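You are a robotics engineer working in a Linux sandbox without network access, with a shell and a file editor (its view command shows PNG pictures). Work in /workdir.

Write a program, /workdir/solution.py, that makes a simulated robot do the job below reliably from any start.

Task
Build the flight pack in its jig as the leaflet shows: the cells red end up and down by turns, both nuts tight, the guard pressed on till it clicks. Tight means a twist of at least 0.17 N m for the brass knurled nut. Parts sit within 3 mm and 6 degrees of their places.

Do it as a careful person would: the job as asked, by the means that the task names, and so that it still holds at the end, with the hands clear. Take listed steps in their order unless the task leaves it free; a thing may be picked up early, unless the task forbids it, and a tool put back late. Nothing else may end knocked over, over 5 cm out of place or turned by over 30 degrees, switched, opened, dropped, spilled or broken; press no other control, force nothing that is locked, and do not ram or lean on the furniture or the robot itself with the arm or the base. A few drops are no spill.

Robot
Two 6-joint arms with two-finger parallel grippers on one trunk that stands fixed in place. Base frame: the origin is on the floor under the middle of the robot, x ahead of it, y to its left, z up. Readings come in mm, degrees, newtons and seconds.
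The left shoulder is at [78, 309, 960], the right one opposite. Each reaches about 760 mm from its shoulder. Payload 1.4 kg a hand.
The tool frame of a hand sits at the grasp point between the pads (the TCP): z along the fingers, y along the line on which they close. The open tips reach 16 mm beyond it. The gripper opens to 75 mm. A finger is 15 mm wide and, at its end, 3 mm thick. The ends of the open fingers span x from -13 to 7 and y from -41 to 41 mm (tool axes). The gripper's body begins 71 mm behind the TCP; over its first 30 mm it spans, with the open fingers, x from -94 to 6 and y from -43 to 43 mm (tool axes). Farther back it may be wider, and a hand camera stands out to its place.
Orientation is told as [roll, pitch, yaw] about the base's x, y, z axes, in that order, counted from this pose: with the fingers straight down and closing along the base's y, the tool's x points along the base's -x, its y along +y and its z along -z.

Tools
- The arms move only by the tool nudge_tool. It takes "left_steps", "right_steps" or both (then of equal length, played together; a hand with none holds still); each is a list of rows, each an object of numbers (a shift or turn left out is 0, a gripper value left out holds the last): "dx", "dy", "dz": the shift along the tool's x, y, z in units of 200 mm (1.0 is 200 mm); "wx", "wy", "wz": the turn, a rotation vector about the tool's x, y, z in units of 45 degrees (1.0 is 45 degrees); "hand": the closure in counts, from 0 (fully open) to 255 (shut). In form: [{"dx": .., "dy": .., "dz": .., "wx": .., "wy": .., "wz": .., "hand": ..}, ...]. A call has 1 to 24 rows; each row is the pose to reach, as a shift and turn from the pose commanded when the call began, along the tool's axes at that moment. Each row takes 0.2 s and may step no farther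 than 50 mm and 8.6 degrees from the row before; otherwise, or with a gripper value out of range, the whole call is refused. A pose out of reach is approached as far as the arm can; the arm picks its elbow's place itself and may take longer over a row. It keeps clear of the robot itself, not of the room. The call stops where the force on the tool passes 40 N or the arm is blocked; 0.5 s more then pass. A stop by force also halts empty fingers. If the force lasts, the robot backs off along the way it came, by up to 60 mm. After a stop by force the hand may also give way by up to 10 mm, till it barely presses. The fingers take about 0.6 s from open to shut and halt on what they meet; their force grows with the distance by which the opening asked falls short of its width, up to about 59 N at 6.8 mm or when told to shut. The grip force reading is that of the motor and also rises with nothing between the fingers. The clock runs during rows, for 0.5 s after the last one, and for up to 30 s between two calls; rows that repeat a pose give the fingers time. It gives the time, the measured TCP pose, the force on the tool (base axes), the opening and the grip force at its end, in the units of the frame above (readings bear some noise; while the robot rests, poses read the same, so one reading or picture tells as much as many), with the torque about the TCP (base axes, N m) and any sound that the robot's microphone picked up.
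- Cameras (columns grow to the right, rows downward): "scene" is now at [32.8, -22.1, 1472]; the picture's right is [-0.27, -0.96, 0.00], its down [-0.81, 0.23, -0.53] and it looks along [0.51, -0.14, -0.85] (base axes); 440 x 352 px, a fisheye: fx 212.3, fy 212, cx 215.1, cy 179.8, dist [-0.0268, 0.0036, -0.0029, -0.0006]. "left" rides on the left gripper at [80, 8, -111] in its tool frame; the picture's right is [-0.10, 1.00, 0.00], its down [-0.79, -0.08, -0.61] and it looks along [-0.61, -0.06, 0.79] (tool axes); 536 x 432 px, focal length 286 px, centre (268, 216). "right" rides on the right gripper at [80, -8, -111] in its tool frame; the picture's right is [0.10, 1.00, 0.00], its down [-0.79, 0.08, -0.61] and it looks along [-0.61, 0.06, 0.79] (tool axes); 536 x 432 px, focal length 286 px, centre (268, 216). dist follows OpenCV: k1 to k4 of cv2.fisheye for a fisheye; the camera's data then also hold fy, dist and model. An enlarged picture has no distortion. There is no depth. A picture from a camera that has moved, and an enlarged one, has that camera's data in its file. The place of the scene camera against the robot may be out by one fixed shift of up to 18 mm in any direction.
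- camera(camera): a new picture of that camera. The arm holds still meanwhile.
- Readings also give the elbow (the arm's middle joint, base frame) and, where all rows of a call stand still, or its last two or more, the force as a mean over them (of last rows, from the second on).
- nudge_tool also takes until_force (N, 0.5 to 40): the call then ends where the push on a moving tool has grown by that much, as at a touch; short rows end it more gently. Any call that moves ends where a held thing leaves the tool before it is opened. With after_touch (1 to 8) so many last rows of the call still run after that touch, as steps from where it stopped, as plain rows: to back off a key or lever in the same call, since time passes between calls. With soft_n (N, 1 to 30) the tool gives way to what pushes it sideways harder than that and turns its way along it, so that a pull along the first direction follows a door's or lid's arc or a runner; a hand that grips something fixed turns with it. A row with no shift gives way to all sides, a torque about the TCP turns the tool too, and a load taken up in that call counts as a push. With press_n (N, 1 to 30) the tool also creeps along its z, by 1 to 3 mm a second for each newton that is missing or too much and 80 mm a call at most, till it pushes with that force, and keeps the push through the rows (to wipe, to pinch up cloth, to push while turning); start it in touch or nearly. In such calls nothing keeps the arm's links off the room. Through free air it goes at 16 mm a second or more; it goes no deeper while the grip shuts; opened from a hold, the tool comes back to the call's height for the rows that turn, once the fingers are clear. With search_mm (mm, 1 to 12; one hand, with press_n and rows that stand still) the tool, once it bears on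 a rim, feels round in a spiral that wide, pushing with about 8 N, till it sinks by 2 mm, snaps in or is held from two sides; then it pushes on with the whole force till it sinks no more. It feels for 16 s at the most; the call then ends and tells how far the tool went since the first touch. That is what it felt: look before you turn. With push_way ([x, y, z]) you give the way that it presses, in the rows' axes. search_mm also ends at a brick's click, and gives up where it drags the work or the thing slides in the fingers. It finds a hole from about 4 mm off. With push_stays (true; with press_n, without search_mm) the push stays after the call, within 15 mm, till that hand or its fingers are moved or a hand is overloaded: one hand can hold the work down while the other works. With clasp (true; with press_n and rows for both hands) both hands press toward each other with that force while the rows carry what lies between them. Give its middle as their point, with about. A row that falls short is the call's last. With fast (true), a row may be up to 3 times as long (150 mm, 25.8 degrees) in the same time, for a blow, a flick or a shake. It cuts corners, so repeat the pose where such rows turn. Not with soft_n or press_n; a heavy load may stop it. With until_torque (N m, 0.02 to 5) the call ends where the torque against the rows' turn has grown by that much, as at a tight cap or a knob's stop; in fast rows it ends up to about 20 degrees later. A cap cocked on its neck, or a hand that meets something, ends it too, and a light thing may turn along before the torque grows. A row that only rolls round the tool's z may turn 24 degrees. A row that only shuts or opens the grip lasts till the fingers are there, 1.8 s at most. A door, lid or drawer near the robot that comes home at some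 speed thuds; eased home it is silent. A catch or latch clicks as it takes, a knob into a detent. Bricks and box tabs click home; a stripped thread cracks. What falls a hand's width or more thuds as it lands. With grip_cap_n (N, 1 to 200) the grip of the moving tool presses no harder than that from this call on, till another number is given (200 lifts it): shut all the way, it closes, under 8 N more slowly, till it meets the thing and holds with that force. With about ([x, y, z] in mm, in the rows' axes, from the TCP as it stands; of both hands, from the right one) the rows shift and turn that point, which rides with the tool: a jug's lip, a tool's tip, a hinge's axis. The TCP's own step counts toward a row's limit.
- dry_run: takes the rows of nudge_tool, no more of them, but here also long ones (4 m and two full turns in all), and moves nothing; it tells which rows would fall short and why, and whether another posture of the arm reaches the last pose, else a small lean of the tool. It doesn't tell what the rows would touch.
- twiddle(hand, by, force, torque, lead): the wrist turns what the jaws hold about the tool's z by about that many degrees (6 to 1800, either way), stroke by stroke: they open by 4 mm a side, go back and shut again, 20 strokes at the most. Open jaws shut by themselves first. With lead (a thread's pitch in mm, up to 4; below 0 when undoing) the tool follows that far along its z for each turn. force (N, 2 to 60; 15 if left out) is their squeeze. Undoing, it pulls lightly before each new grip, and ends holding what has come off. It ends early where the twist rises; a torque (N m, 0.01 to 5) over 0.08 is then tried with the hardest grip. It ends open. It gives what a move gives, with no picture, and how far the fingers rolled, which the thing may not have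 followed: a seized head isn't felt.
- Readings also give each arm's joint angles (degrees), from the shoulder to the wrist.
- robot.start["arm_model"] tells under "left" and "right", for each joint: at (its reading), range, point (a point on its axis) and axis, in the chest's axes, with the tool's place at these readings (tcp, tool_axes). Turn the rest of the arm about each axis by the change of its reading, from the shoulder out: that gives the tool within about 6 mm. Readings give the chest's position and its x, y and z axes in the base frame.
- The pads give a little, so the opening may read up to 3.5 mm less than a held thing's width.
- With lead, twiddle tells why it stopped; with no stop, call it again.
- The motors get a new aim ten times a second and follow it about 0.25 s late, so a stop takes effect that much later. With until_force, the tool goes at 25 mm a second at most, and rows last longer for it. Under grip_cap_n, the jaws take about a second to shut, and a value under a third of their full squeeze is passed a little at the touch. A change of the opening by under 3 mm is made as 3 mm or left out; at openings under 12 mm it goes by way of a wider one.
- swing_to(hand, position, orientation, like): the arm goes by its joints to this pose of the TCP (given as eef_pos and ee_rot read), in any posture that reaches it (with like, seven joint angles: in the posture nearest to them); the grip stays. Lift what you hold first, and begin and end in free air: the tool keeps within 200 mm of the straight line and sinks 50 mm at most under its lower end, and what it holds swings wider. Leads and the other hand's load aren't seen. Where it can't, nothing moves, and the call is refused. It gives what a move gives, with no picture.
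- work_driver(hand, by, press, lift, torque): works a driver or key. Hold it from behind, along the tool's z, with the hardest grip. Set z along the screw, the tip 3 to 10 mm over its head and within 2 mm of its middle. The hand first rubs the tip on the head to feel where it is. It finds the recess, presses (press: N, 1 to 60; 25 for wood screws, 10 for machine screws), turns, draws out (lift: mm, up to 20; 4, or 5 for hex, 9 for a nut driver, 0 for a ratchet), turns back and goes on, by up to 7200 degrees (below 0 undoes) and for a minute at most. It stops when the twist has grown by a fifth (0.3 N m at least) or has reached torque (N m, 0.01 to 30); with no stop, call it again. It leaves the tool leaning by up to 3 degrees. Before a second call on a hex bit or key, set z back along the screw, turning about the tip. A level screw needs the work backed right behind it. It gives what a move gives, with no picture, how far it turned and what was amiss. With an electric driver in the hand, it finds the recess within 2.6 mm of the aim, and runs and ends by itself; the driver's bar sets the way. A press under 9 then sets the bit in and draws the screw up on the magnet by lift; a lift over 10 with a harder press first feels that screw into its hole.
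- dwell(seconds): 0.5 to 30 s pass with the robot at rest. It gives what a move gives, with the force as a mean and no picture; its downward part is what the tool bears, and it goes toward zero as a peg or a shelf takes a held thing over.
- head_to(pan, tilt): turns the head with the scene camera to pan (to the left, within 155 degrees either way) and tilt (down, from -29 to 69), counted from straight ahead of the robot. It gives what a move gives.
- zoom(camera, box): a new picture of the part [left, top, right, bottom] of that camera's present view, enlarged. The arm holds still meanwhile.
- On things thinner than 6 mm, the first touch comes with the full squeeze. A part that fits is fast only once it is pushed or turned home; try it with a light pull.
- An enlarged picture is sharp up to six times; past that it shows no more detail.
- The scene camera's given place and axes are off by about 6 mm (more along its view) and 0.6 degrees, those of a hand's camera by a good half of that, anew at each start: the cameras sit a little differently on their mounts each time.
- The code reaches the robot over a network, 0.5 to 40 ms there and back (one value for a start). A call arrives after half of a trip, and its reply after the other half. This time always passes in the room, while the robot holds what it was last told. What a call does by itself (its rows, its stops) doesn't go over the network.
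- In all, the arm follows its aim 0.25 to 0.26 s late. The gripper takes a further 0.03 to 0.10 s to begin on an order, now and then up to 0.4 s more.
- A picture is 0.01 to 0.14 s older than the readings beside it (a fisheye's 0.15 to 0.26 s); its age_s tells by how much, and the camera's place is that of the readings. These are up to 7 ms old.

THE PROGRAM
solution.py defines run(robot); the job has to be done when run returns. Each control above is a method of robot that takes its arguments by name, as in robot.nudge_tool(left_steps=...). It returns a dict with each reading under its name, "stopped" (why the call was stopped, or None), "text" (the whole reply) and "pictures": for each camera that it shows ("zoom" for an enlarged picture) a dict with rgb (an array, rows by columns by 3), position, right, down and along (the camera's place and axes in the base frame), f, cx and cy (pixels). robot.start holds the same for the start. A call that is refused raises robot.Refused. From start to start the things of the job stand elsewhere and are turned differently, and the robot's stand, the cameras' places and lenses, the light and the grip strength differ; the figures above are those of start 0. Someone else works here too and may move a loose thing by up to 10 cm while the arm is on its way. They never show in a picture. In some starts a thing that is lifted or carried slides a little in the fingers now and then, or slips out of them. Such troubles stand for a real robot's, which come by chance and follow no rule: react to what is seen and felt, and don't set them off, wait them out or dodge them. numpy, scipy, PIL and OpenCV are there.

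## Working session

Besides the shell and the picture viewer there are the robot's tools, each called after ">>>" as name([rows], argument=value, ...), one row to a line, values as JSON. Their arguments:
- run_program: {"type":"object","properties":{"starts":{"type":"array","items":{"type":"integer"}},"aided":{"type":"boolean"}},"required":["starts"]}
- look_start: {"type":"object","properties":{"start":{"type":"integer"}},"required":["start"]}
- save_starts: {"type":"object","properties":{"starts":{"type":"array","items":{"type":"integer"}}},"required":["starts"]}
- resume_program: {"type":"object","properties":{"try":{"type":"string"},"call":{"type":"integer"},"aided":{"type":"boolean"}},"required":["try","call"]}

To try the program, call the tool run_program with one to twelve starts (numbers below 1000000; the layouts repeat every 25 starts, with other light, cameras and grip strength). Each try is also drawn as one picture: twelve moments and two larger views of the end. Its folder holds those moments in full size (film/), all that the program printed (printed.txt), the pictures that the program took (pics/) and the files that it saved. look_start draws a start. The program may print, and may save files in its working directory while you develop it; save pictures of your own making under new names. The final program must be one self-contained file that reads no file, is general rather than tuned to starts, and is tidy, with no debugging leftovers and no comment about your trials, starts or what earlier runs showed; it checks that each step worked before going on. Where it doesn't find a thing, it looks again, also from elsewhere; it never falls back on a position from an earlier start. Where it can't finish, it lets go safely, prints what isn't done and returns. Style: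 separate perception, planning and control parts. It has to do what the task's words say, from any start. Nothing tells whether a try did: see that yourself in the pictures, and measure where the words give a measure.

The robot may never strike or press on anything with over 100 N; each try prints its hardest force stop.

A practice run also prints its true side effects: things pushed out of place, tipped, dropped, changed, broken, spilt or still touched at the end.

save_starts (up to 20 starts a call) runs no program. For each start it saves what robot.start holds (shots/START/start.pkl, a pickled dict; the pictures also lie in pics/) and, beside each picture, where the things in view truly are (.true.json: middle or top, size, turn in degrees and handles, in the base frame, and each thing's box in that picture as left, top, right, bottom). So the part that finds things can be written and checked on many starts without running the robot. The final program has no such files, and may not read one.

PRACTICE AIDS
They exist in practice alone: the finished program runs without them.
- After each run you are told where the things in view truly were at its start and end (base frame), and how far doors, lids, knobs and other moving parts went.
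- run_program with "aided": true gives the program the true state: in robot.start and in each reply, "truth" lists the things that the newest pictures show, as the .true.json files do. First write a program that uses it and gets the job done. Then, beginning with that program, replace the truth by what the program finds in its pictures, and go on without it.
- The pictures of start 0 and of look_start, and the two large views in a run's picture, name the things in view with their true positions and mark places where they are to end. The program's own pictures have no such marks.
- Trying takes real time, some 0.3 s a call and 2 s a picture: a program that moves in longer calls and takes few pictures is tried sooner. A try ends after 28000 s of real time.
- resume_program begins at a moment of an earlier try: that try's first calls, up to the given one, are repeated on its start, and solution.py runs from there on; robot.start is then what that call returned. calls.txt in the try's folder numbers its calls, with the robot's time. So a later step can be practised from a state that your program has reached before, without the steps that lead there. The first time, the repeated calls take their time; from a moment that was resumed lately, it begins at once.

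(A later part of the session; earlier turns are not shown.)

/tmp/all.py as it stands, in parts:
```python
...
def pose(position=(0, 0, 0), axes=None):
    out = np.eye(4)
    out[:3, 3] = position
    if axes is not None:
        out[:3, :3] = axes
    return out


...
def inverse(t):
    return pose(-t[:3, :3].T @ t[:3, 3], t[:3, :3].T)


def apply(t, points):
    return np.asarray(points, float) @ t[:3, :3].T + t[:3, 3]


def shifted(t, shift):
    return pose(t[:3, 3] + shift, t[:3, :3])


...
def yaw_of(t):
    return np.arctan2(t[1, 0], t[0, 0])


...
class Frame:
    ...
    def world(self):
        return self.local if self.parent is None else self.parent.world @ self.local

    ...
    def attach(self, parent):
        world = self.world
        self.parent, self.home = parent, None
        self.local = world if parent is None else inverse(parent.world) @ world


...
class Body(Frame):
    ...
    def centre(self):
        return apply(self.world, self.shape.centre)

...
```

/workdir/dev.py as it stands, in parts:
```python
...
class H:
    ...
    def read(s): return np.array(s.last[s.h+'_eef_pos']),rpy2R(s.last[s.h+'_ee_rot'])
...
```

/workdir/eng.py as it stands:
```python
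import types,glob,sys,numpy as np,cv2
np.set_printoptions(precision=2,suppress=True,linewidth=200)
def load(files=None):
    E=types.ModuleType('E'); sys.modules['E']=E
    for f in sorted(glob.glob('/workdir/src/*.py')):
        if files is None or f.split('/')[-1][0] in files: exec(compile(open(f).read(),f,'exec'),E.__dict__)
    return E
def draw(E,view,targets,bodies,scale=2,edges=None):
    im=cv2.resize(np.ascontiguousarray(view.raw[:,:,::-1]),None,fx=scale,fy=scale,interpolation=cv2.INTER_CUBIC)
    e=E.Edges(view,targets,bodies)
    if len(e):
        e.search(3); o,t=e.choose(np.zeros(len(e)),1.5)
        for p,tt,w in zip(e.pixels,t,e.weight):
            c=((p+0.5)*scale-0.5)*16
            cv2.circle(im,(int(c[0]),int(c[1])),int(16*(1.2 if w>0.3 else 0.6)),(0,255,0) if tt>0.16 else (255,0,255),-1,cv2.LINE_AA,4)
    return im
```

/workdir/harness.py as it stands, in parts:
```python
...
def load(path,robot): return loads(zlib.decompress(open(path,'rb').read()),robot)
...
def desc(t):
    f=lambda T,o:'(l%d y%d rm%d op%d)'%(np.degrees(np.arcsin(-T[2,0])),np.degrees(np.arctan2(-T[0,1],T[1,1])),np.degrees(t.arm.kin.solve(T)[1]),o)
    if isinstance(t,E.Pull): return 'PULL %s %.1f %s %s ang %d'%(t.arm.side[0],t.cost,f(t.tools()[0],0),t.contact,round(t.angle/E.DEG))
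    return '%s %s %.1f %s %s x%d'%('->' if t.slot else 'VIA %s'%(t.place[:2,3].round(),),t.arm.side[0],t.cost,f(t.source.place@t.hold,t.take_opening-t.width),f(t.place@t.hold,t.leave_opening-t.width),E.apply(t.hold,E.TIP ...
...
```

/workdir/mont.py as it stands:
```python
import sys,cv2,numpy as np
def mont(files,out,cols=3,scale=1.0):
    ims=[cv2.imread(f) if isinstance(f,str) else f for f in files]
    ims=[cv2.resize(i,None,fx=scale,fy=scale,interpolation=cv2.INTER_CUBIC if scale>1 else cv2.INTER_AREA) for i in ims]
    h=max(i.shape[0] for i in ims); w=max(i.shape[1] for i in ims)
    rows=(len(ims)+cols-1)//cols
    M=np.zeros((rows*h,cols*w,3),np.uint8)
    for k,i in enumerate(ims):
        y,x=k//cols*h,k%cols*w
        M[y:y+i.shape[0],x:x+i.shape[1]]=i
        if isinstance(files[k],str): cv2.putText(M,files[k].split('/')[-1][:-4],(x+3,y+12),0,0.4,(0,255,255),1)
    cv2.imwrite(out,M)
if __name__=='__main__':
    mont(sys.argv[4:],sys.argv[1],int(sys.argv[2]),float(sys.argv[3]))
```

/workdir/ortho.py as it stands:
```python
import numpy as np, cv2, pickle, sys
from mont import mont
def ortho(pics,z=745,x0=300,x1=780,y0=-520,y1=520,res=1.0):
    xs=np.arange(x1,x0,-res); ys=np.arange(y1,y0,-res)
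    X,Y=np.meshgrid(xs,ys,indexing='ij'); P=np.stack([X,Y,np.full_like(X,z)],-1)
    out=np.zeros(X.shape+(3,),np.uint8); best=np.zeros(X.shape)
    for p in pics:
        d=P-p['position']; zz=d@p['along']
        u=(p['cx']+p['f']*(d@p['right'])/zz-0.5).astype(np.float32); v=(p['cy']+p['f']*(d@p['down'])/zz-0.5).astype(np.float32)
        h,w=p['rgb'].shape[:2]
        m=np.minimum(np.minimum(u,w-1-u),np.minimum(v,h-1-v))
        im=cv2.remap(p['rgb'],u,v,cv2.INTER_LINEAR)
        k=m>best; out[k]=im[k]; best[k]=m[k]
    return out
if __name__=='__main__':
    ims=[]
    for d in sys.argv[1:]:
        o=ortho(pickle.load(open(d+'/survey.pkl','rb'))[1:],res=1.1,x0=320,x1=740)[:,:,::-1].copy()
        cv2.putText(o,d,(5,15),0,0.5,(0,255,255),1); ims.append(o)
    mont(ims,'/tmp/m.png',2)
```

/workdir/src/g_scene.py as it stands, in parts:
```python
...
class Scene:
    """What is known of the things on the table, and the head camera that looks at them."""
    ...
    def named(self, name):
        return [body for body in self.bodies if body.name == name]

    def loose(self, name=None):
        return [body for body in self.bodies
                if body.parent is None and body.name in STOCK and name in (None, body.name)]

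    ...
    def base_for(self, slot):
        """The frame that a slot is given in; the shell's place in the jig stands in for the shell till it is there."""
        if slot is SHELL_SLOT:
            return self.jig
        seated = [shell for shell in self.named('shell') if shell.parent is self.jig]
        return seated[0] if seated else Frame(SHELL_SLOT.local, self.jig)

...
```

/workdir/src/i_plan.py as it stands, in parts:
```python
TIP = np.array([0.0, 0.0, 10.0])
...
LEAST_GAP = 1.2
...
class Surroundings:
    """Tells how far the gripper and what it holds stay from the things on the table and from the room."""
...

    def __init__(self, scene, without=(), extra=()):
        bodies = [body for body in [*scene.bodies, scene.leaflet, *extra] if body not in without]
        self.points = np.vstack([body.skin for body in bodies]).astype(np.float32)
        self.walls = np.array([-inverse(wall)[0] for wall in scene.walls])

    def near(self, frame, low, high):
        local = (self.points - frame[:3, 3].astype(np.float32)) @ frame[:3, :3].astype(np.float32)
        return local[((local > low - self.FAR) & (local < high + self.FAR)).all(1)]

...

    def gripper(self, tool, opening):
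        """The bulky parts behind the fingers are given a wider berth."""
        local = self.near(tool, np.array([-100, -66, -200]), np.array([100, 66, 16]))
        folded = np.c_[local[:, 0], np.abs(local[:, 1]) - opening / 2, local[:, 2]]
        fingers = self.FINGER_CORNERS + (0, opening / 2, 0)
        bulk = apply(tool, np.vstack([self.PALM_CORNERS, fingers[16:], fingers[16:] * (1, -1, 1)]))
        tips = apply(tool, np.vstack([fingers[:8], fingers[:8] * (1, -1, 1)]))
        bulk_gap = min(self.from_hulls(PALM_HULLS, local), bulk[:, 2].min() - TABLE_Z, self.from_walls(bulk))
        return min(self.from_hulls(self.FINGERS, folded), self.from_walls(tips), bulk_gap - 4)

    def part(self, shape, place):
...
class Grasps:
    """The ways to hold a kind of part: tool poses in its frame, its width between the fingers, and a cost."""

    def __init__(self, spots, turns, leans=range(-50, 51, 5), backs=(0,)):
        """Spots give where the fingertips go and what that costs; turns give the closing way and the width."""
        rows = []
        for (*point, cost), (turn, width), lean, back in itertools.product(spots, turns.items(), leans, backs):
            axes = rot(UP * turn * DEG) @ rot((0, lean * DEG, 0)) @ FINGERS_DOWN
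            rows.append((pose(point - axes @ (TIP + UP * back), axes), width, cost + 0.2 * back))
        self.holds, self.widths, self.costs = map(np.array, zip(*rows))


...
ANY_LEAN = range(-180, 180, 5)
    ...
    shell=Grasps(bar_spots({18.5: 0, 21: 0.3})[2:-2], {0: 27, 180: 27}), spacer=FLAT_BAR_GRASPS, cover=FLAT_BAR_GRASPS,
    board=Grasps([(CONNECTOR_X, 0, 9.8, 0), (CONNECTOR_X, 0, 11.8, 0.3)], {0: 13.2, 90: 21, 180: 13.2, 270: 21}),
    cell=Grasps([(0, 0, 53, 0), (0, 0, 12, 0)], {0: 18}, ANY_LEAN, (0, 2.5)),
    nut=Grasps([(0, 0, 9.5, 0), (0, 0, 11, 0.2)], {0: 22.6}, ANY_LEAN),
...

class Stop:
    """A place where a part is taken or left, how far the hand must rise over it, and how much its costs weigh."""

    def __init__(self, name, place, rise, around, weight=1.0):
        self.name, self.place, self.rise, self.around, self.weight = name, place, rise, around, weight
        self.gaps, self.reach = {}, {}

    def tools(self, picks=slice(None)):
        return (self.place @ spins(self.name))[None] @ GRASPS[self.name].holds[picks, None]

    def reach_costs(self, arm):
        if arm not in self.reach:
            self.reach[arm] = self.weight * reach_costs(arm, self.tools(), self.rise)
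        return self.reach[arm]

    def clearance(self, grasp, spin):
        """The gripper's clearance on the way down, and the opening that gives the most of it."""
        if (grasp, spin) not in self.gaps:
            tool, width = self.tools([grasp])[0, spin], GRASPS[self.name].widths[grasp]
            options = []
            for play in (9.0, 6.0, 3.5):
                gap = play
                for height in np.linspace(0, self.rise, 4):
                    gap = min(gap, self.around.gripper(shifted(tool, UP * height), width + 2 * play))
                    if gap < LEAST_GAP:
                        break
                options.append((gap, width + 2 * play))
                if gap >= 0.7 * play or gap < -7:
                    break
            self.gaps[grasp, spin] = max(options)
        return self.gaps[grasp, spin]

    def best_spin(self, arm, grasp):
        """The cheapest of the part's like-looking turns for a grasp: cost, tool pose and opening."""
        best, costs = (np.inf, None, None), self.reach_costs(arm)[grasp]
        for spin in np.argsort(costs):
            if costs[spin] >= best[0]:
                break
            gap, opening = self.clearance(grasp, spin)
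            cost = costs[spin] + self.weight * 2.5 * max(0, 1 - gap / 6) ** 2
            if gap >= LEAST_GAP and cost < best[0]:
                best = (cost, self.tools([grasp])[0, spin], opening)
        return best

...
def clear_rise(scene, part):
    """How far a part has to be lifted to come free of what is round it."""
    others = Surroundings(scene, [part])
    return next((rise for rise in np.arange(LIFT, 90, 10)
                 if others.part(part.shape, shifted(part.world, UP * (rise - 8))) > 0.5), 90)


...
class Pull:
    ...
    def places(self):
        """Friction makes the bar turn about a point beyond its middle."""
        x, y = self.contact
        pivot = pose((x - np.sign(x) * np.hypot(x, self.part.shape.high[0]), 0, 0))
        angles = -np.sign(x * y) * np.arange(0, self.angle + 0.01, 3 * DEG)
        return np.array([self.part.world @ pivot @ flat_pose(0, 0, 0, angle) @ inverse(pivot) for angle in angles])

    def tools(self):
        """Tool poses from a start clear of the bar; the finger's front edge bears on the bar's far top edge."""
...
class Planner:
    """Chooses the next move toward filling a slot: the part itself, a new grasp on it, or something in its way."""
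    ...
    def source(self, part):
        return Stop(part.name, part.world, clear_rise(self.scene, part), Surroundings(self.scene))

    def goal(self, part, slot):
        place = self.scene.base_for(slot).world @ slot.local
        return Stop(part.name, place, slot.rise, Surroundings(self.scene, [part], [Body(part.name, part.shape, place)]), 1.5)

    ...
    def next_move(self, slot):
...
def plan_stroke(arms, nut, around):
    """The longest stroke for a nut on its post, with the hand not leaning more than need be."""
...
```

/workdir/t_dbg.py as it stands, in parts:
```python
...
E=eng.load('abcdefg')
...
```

```bash
cd /workdir; cat t_plan.py t_scene.py; ls /tmp/scene*.pkl | wc -l
```

```text
import eng,pickle,numpy as np,cv2,glob,json,time,sys
E=eng.load('abcdefghik')
class R: pass
def desc(t):
    if t is None: return None
    f=lambda T,o:'(l%d y%d rm%d op%d)'%(np.degrees(np.arcsin(-T[2,0])),np.degrees(np.arctan2(-T[0,1],T[1,1])),np.degrees(t.arm.kin.solve(T)[1]),o)
    if isinstance(t,E.Pull): return 'PULL %s %.1f %s %s ang %d'%(t.arm.side[0],t.cost,f(t.tools()[0],0),t.contact,round(t.angle/E.DEG))
    return '%s %s %.1f %s %s x%d'%('->' if t.slot else 'VIA %s'%(t.target.place[:2,3].round(),),t.arm.side[0],t.cost,f(t.take_tool,t.take_opening-t.width),f(t.leave_tool,t.leave_opening-t.width),E.apply(t.hold,E.TIP)[0])
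def scene(s):
    r=R(); r.start=pickle.load(open(f'shots/{s}/start.pkl','rb')); arms=[E.Arm(r,h) for h in('left','right')]
    B,walls,leaf,front=pickle.load(open(f'/tmp/scene{s}.pkl','rb'))
    sc=E.Scene(None); sc.bodies=[E.Body(n,E.SHAPES[n],w) for n,w in B]; sc.walls=walls; sc.leaflet=E.Body('leaflet',E.SHAPES['leaflet'],leaf)
    sc.jig,sc.rack=sc.bodies[:2]; sc.front=front
    return sc,arms
def play(sc,arms,slots,verbose=False):
    P=E.Planner(sc,arms)
    for slot in slots:
        for leg in range(6):
            t0=time.time()
            try: t=P.next_move(slot)
            except E.Trouble as e: print('   FAIL',e,'%.0fs'%(time.time()-t0),[(b.centre.round(),round(E.yaw_of(b.world)/E.DEG)) for b in sc.loose(slot.name)]); break
            b=t.part
            if verbose or not t.slot or t.cost>7: print('  ',b.name,b.centre[:2].round(),round(E.yaw_of(b.world)/E.DEG),desc(t),'%.0fs'%(time.time()-t0))
            b.local=t.places()[-1] if isinstance(t,E.Pull) else t.target.place
            if t.slot: b.attach(sc.base_for(slot)); break
if __name__=='__main__':
  for s in map(int,sys.argv[1:]):
    sc,arms=scene(s); print('start',s,sc.jig.world[:2,3].round()); play(sc,arms,E.SLOTS)
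    for x in E.POSTS:
        S=sc.named('shell')[0].world; sts=[E.apply(S,(x,0,z)) for z in (80,96)]
        nut=min(sc.named('nut'),key=lambda n:np.linalg.norm(n.centre-sts[0])); 
        if nut.parent is None: continue
        nut.local=E.pose((x,0,80)); st=E.plan_stroke(arms,sts,E.Surroundings(sc))
        print('   stroke',st and (st.arm.side,round(st.span/E.DEG),round(np.degrees(np.arccos(-st.hold[2,2])))))
import eng,pickle,numpy as np,cv2,glob,json,time,sys
from mont import mont
from ortho import ortho
from t_dbg import E,mk
def truth(s):
    th={}
    for f in glob.glob(f'shots/{s}/pics/*.true.json'):
        for t in json.load(open(f))['things']: th[(t['name'],tuple(t['centre']))]=t
    if s>=10:
        for t in pickle.load(open(f'runs/034_start{s}/truth.pkl','rb')): th[(t['name'],tuple(t['centre']))]=t
    return list(th.values())
NM=dict(cell='lithium cell',shell='cell shell',spacer='orange spacer frame',board='green contact board',cover='blue pack cover',nut='brass knurled nut',guard='red connector guard')
ims=[];ST={}
for s in map(int,sys.argv[1:]):
    sc,views=mk(s)
    t0=time.time(); sc.survey(0,58); T=truth(s)
    pickle.dump(([(b.name,b.world) for b in sc.bodies],sc.walls,sc.leaflet.world,sc.front),open(f'/tmp/scene{s}.pkl','wb'))
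    rows=[]
    for b in sc.bodies:
        c=[t for t in T if t['name']==NM.get(b.name)]
        if c:
            t=min(c,key=lambda t:np.linalg.norm(t['centre']-b.centre))
            rows.append((b.name,b.centre-t['centre'],E.wrap(E.yaw_of(b.world)-t['yaw']*E.DEG,2*np.pi/(E.SYMMETRY[b.name] or 1e9))/E.DEG,E.tilt_of(b.world)/E.DEG-t['tilt']))
    m=np.median([r[1] for r in rows],0)
    print(s,'%.1fs'%(time.time()-t0),len(sc.bodies),'front %.0f'%(sc.front-sc.jig.world[0,3]),'off',m,[(r[0],(r[1]-m).round(1).tolist(),round(r[2]),round(r[3])) for r in rows if np.abs(r[1]-m).max()>2.5 or abs(r[2])>2 or abs(r[3])>2])
20
```

```bash
cd /workdir; cp -r src /tmp/src_ctx6; python3 - <<'E'
p='src/i_plan.py'; s=open(p).read()
def rep(a,b,n=1):
    global s
    assert s.count(a)==n,(a,s.count(a)); s=s.replace(a,b)
rep("board=Grasps([(CONNECTOR_X, 0, 9.8, 0), (CONNECTOR_X, 0, 11.8, 0.3)], {0: 13.2, 90: 21, 180: 13.2, 270: 21}),",
    "board=Grasps([(CONNECTOR_X, 0, 12.6, 0)], {0: 13.2, 90: 21, 180: 13.2, 270: 21}),")
rep("cell=Grasps([(0, 0, 53, 0), (0, 0, 12, 0)], {0: 18}, ANY_LEAN, (0, 2.5)),",
    "cell=Grasps([(0, 0, 53, 0), (0, 0, 12, 0), (0, 0, 58, 0.5), (0, 0, 7, 0.5)], {0: 18}, ANY_LEAN),")
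rep('''    def __init__(self, spots, turns, leans=range(-50, 51, 5), backs=(0,)):''','''    def __init__(self, spots, turns, leans=range(-50, 51, 5)):''')
rep('''        for (*point, cost), (turn, width), lean, back in itertools.product(spots, turns.items(), leans, backs):''','''        for (*point, cost), (turn, width), lean in itertools.product(spots, turns.items(), leans):''')
rep("rows.append((pose(point - axes @ (TIP + UP * back), axes), width, cost + 0.2 * back))","rows.append((pose(point - axes @ TIP, axes), width, cost))")
old=s[s.index("class Stop:"):s.index("    def tools(self, picks")]
rep(old,'''class Stop:
    """A place where a part is taken or left, how far the hand must rise over it, and how much its costs weigh."""

    def __init__(self, name, place, rise, around, weight=1.0):
        self.name, self.place, self.rise, self.around, self.weight = name, place, rise, around, weight
        self.itself = apply(place, SHAPES[name].skin)
        self.gaps, self.reach = {}, {}

''')
old=s[s.index("            options = []\n            for play"):s.index("    def best_spin(")]
rep(old,'''            shut, options = self.around.gripper(tool, width) + 2, []
            for play in (9.0, 6.0, 3.5):
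                gap = min(play, shut)
                for height in np.linspace(0, self.rise, 4):
                    if gap >= LEAST_GAP:
                        gap = min(gap, self.around.gripper(shifted(tool, UP * height), width + 2 * play, self.itself))
                options.append((gap, width + 2 * play))
                if gap >= min(0.7 * play, shut) or gap < -7:
                    break
            self.gaps[grasp, spin] = max(options)
        return self.gaps[grasp, spin]

''')
rep('''    def __init__(self, scene, without=(), extra=()):
        bodies = [body for body in [*scene.bodies, scene.leaflet, *extra] if body not in without]''','''    def __init__(self, scene, without=()):
        bodies = [body for body in [*scene.bodies, scene.leaflet] if body not in without]''')
rep('''    def gripper(self, tool, opening):
        """The bulky parts behind the fingers are given a wider berth."""
        local = self.near(tool, np.array([-100, -66, -200]), np.array([100, 66, 16]))
''','''    def gripper(self, tool, opening, extra=np.zeros((0, 3))):
        """Extra points count as things too; the bulky parts behind the fingers are given a wider berth."""
        local = np.vstack([self.near(tool, np.array([-100, -66, -200]), np.array([100, 66, 16])),
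                           apply(inverse(tool), extra)])
''')
rep("clear_rise(self.scene, part), Surroundings(self.scene))","clear_rise(self.scene, part), Surroundings(self.scene, [part]))")
rep("return Stop(part.name, place, slot.rise, Surroundings(self.scene, [part], [Body(part.name, part.shape, place)]), 1.5)","return Stop(part.name, place, slot.rise, Surroundings(self.scene, [part]), 1.5)")
open(p,'w').write(s)
E
cat > t_plan.py <<'E'
import pickle,numpy as np,time,sys
from harness import E,desc
class R: pass
def scene(s):
    r=R(); r.start=pickle.load(open(f'shots/{s}/start.pkl','rb')); arms=[E.Arm(r,h) for h in('left','right')]
    B,walls,leaf,front=pickle.load(open(f'/tmp/scene{s}.pkl','rb'))
    sc=E.Scene(None); sc.bodies=[E.Body(n,E.SHAPES[n],w) for n,w in B]; sc.walls=walls; sc.leaflet=E.Body('leaflet',E.SHAPES['leaflet'],leaf)
    sc.jig,sc.rack=sc.bodies[:2]; sc.front=front
    return sc,arms
def play(sc,arms,slots,verbose=False,each=None):
    P=E.Planner(sc,arms); legs=0
    for slot in slots:
        for leg in range(6):
            t0=time.time()
            try: t=P.next_move(slot)
            except E.Trouble as e: print('   FAIL',e,'%.0fs'%(time.time()-t0),[(b.centre.round(),round(E.yaw_of(b.world)/E.DEG)) for b in sc.loose(slot.name)]); break
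            b=t.part; legs+=1
            if verbose or not t.slot or t.cost>7: print('  ',b.name,b.centre[:2].round(),round(E.yaw_of(b.world)/E.DEG),desc(t),'%.1fs'%(time.time()-t0))
            if each: each(t)
            b.local=t.places()[-1] if isinstance(t,E.Pull) else t.place
            if t.slot: b.attach(sc.base_for(slot)); break
    return legs
if __name__=='__main__':
  for s in map(int,[a for a in sys.argv[1:] if a!='v']):
    t0=time.time(); sc,arms=scene(s); print('start',s,sc.jig.world[:2,3].round()); legs=play(sc,arms,E.SLOTS,'v' in sys.argv)
    out=[]
    for nut in sc.named('nut'):
        if nut.parent is None: continue
        st=E.plan_stroke(arms,nut,E.Surroundings(sc,[nut]))
        out.append((st.arm.side,round(st.span/E.DEG),round(np.degrees(np.arccos(-st.hold[2,2])))))
    print('   legs',legs,'strokes',out,'%.0fs'%(time.time()-t0))
E
(python3 t_scene.py 0 1 2 3 4 5 6 7 8 9 > /tmp/s1.txt 2>&1 & python3 t_scene.py 10 11 12 13 14 15 16 17 18 19 > /tmp/s2.txt 2>&1; wait); cat /tmp/s1.txt /tmp/s2.txt | cut -c1-260
```

```text
0 16.5s 16 front -195 off [-1.58 -2.74  0.52] [('shell', [4.1, -2.1, -0.0], 1, 0), ('board', [3.1, -0.3, -0.8], 1, 0), ('cover', [4.4, 0.3, -0.7], 0, 0)]
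1 16.1s 16 front -192 off [ 3.38 -6.2   0.52] [('cell', [0.2, 51.0, 0.0], 0, 180), ('guard', [0.5, -0.3, -0.5], 3, 0)]
2 17.8s 16 front -192 off [-6.44 -1.74  0.52] []
3 17.5s 16 front -192 off [ -3.88 -10.14   0.53] [('shell', [-4.2, 0.7, -0.0], 0, 0), ('spacer', [-2.9, 0.6, -0.6], 0, 0), ('cover', [-3.9, -0.9, -0.7], 0, 0)]
4 19.5s 16 front -192 off [-4.53  3.8   0.52] []
5 18.2s 16 front -195 off [11.01  0.69  0.52] [('cell', [-0.5, -52.6, 0.0], 0, -180), ('board', [-4.5, 0.4, -0.8], -1, 0), ('spacer', [-6.7, 0.6, -0.6], 0, 0), ('cover', [-7.1, -1.7, -0.7], -1, 0)]
6 18.0s 15 front -192 off [-4.36 -5.52  0.52] [('board', [6.3, -4.0, -10.8], -1, 0)]
7 19.8s 16 front -192 off [-3.45 -0.72  0.52] [('guard', [-0.3, 0.3, -0.5], 2, 0)]
8 19.9s 16 front -192 off [-8.07  2.34  0.52] [('shell', [2.8, 0.9, -0.0], 0, 0), ('board', [2.6, 0.6, -2.0], 0, 0), ('cover', [3.1, 1.7, -0.7], 0, 0)]
9 20.9s 16 front -192 off [-12.13   3.71   0.52] [('shell', [2.9, -0.8, -0.0], 0, 0), ('board', [3.0, 2.2, -0.5], 1, -2), ('spacer', [3.3, -0.4, -0.6], 0, 0), ('cover', [3.1, 1.7, -0.7], 1, 0)]
10 16.9s 16 front -195 off [ -4.08 -10.71   0.52] [('shell', [-7.7, 1.9, -0.0], -1, 0), ('board', [-8.0, -2.0, -1.1], -2, 1), ('spacer', [-7.2, 0.3, -0.6], -1, 0), ('cover', [-9.1, -1.6, -0.7], 179, 0), ('guard', [2.4, 2.5, -0.5], -1, 0)]
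11 18.4s 16 front -192 off [-4.85 -4.56  0.52] []
12 17.4s 16 front -192 off [ 1.83 -0.39  0.52] [('shell', [-2.7, 0.0, -0.0], 0, 0), ('board', [-2.7, -1.2, -2.2], 0, 0), ('cover', [-3.5, -0.3, -0.7], 0, 0)]
13 20.5s 16 front -192 off [-2.84  9.41  0.52] [('board', [3.0, 0.6, -1.5], 0, 2)]
14 19.8s 16 front -192 off [-3.08  6.89  0.53] []
15 20.2s 16 front -192 off [-11.37  10.24   0.52] [('board', [2.9, -0.1, -1.5], 1, 0), ('cover', [2.5, 0.5, -0.7], 0, 0)]
16 20.7s 16 front -192 off [0.1  7.47 0.52] []
17 21.1s 16 front -195 off [11.09 -5.07  0.53] [('shell', [-6.8, 0.1, -0.0], -1, 0), ('board', [-4.7, -1.1, -0.9], -1, 0), ('spacer', [-13.2, 2.7, 13.3], 1, 3), ('cover', [-6.4, -2.8, -0.7], -1, 0)]
18 18.2s 16 front -192 off [-4.27 -5.53  0.52] [('board', [0.5, -0.2, -2.6], -1, 1)]
19 23.2s 16 front -192 off [-13.87   1.29   0.52] [('board', [2.2, 0.5, -2.4], 0, -3)]
```

```bash
cd /workdir; python3 -m cProfile -s tottime t_plan.py v 0 | head -60 | cut -c1-180
```

```text
start 0 [ 562.0 -109.0]
   shell [ 414.0 -321.0] 97 -> r 3.7 (l25 y-83 rm30 op18) (l24 y90 rm9 op7) x14 1.0s
   cell [511.0  74.0] 91 -> r 2.3 (l35 y40 rm19 op18) (l35 y60 rm20 op18) x0 0.5s
   cell [511.0 126.0] 91 -> r 3.4 (l40 y40 rm15 op18) (l40 y60 rm26 op18) x0 0.2s
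   cell [567.0  75.0] 91 -> r 3.8 (l40 y40 rm12 op18) (l40 y30 rm34 op12) x0 0.1s
   cell [510.0 178.0] 91 -> r 8.9 (l45 y50 rm9 op18) (l45 y80 rm19 op18) x0 1.5s
   cell [567.0 127.0] 91 -> r 8.7 (l45 y40 rm7 op18) (l45 y80 rm20 op18) x0 0.7s
   cell [566.0 179.0] 91 VIA [448.0 -17.0] l 4.4 (l20 y-9 rm18 op18) (l19 y-71 rm21 op18) x0 5.8s
   cell [448.0 -17.0] 29 -> r 1.1 (l-19 y-71 rm22 op18) (l-20 y-99 rm13 op18) x0 0.4s
   spacer [402.0 -50.0] 93 -> r 3.3 (l-24 y-86 rm13 op18) (l-24 y-89 rm12 op18) x-29 0.0s
   board [ 488.0 -209.0] 142 -> r 6.2 (l-35 y141 rm5 op18) (l-34 y-89 rm12 op18) x26 0.1s
   cover [ 654.0 -378.0] 93 PULL r 15.1 (l40 y0 rm16 op0) [ 70.0 -13.5] ang 30 5.9s
   cover [ 634.0 -385.0] 123 -> r 6.1 (l40 y-56 rm17 op18) (l39 y90 rm10 op18) x14 0.1s
   nut [445.0  53.0] 0 -> r 1.9 (l29 y-10 rm21 op18) (l30 y30 rm15 op18) x0 0.2s
   nut [446.0 126.0] 0 -> r 1.4 (l29 y49 rm17 op18) (l30 y50 rm23 op18) x0 0.1s
   guard [411.0  90.0] 116 -> r 1.7 (l25 y25 rm23 op17) (l25 y0 rm19 op17) x0 0.3s
   legs 15 strokes [('right', 125, 45), ('right', 145, 25)] 25s
         4216023 function calls (4198482 primitive calls) in 25.762 seconds

   Ordered by: internal time

   ncalls  tottime  percall  cumtime  percall filename:lineno(function)
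   201703   13.391    0.000   13.391    0.000 {method 'reduce' of 'numpy.ufunc' objects}
    11358    3.617    0.000    6.189    0.001 i_plan.py:23(near)
    74040    2.426    0.000   12.800    0.000 i_plan.py:31(<genexpr>)
     4903    0.974    0.000    1.240    0.000 h_kin.py:52(solve)
   145091    0.639    0.000    0.639    0.000 a_base.py:35(rot)
     4656    0.335    0.000    1.307    0.000 i_plan.py:124(tools)
     2436    0.330    0.000    1.931    0.001 i_plan.py:99(reach_costs)
   202478    0.303    0.000    0.417    0.000 _twodim_base_impl.py:176(eye)
    15830    0.274    0.000    0.358    0.000 _index_tricks_impl.py:344(__getitem__)
    64081    0.248    0.000    0.261    0.000 a_base.py:59(apply)
   202160    0.243    0.000    0.659    0.000 a_base.py:43(pose)
     9255    0.222    0.000   19.097    0.002 i_plan.py:33(gripper)
   132533    0.182    0.000    1.161    0.000 a_base.py:51(flat_pose)
    35343    0.144    0.000    0.281    0.000 a_base.py:55(inverse)
     4872    0.117    0.000    0.349    0.000 i_plan.py:63(lowest_corner)
     1142    0.115    0.000    0.516    0.000 i_plan.py:252(places)
    28000    0.099    0.000    0.175    0.000 shape_base.py:220(vstack)
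    20613    0.080    0.000    0.120    0.000 i_plan.py:27(from_walls)
   119528    0.078    0.000    0.078    0.000 {built-in method numpy.array}
   202626    0.078    0.000    0.078    0.000 {built-in method numpy.zeros}
     1109    0.073    0.000    0.751    0.001 i_plan.py:259(tools)
     2103    0.059    0.000    1.196    0.001 i_plan.py:44(part)
    88/85    0.058    0.001    0.061    0.001 {built-in method _imp.create_dynamic}
     3352    0.056    0.000   11.907    0.004 i_plan.py:132(clearance)
     4656    0.054    0.000    0.972    0.000 i_plan.py:93(spins)
      491    0.053    0.000    0.053    0.000 {built-in method marshal.loads}
        2    0.053    0.026    1.203    0.602 i_plan.py:204(table_stops)
    28000    0.045    0.000    0.067    0.000 shape_base.py:80(atleast_2d)
   109930    0.044    0.000    0.617    0.000 {method 'min' of 'numpy.ndarray' objects}
     4903    0.041    0.000    0.046    0.000 shape_base.py:380(stack)
        2    0.041    0.020    8.015    4.008 i_plan.py:408(plan_stroke)
       52    0.040    0.001    0.040    0.001 {built-in method builtins.compile}
   408227    0.036    0.000    0.036    0.000 {built-in method _operator.index}
    11152    0.036    0.000    2.204    0.000 i_plan.py:127(reach_costs)
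     3179    0.035    0.000    0.053    0.000 function_base.py:26(linspace)
        9    0.032    0.004    0.128    0.014 b_shapes.py:143(__init__)
60374/60078    0.031    0.000   13.014    0.000 {built-in method builtins.min}
   192652    0.030    0.000    0.030    0.000 {method 'append' of 'list' objects}
```

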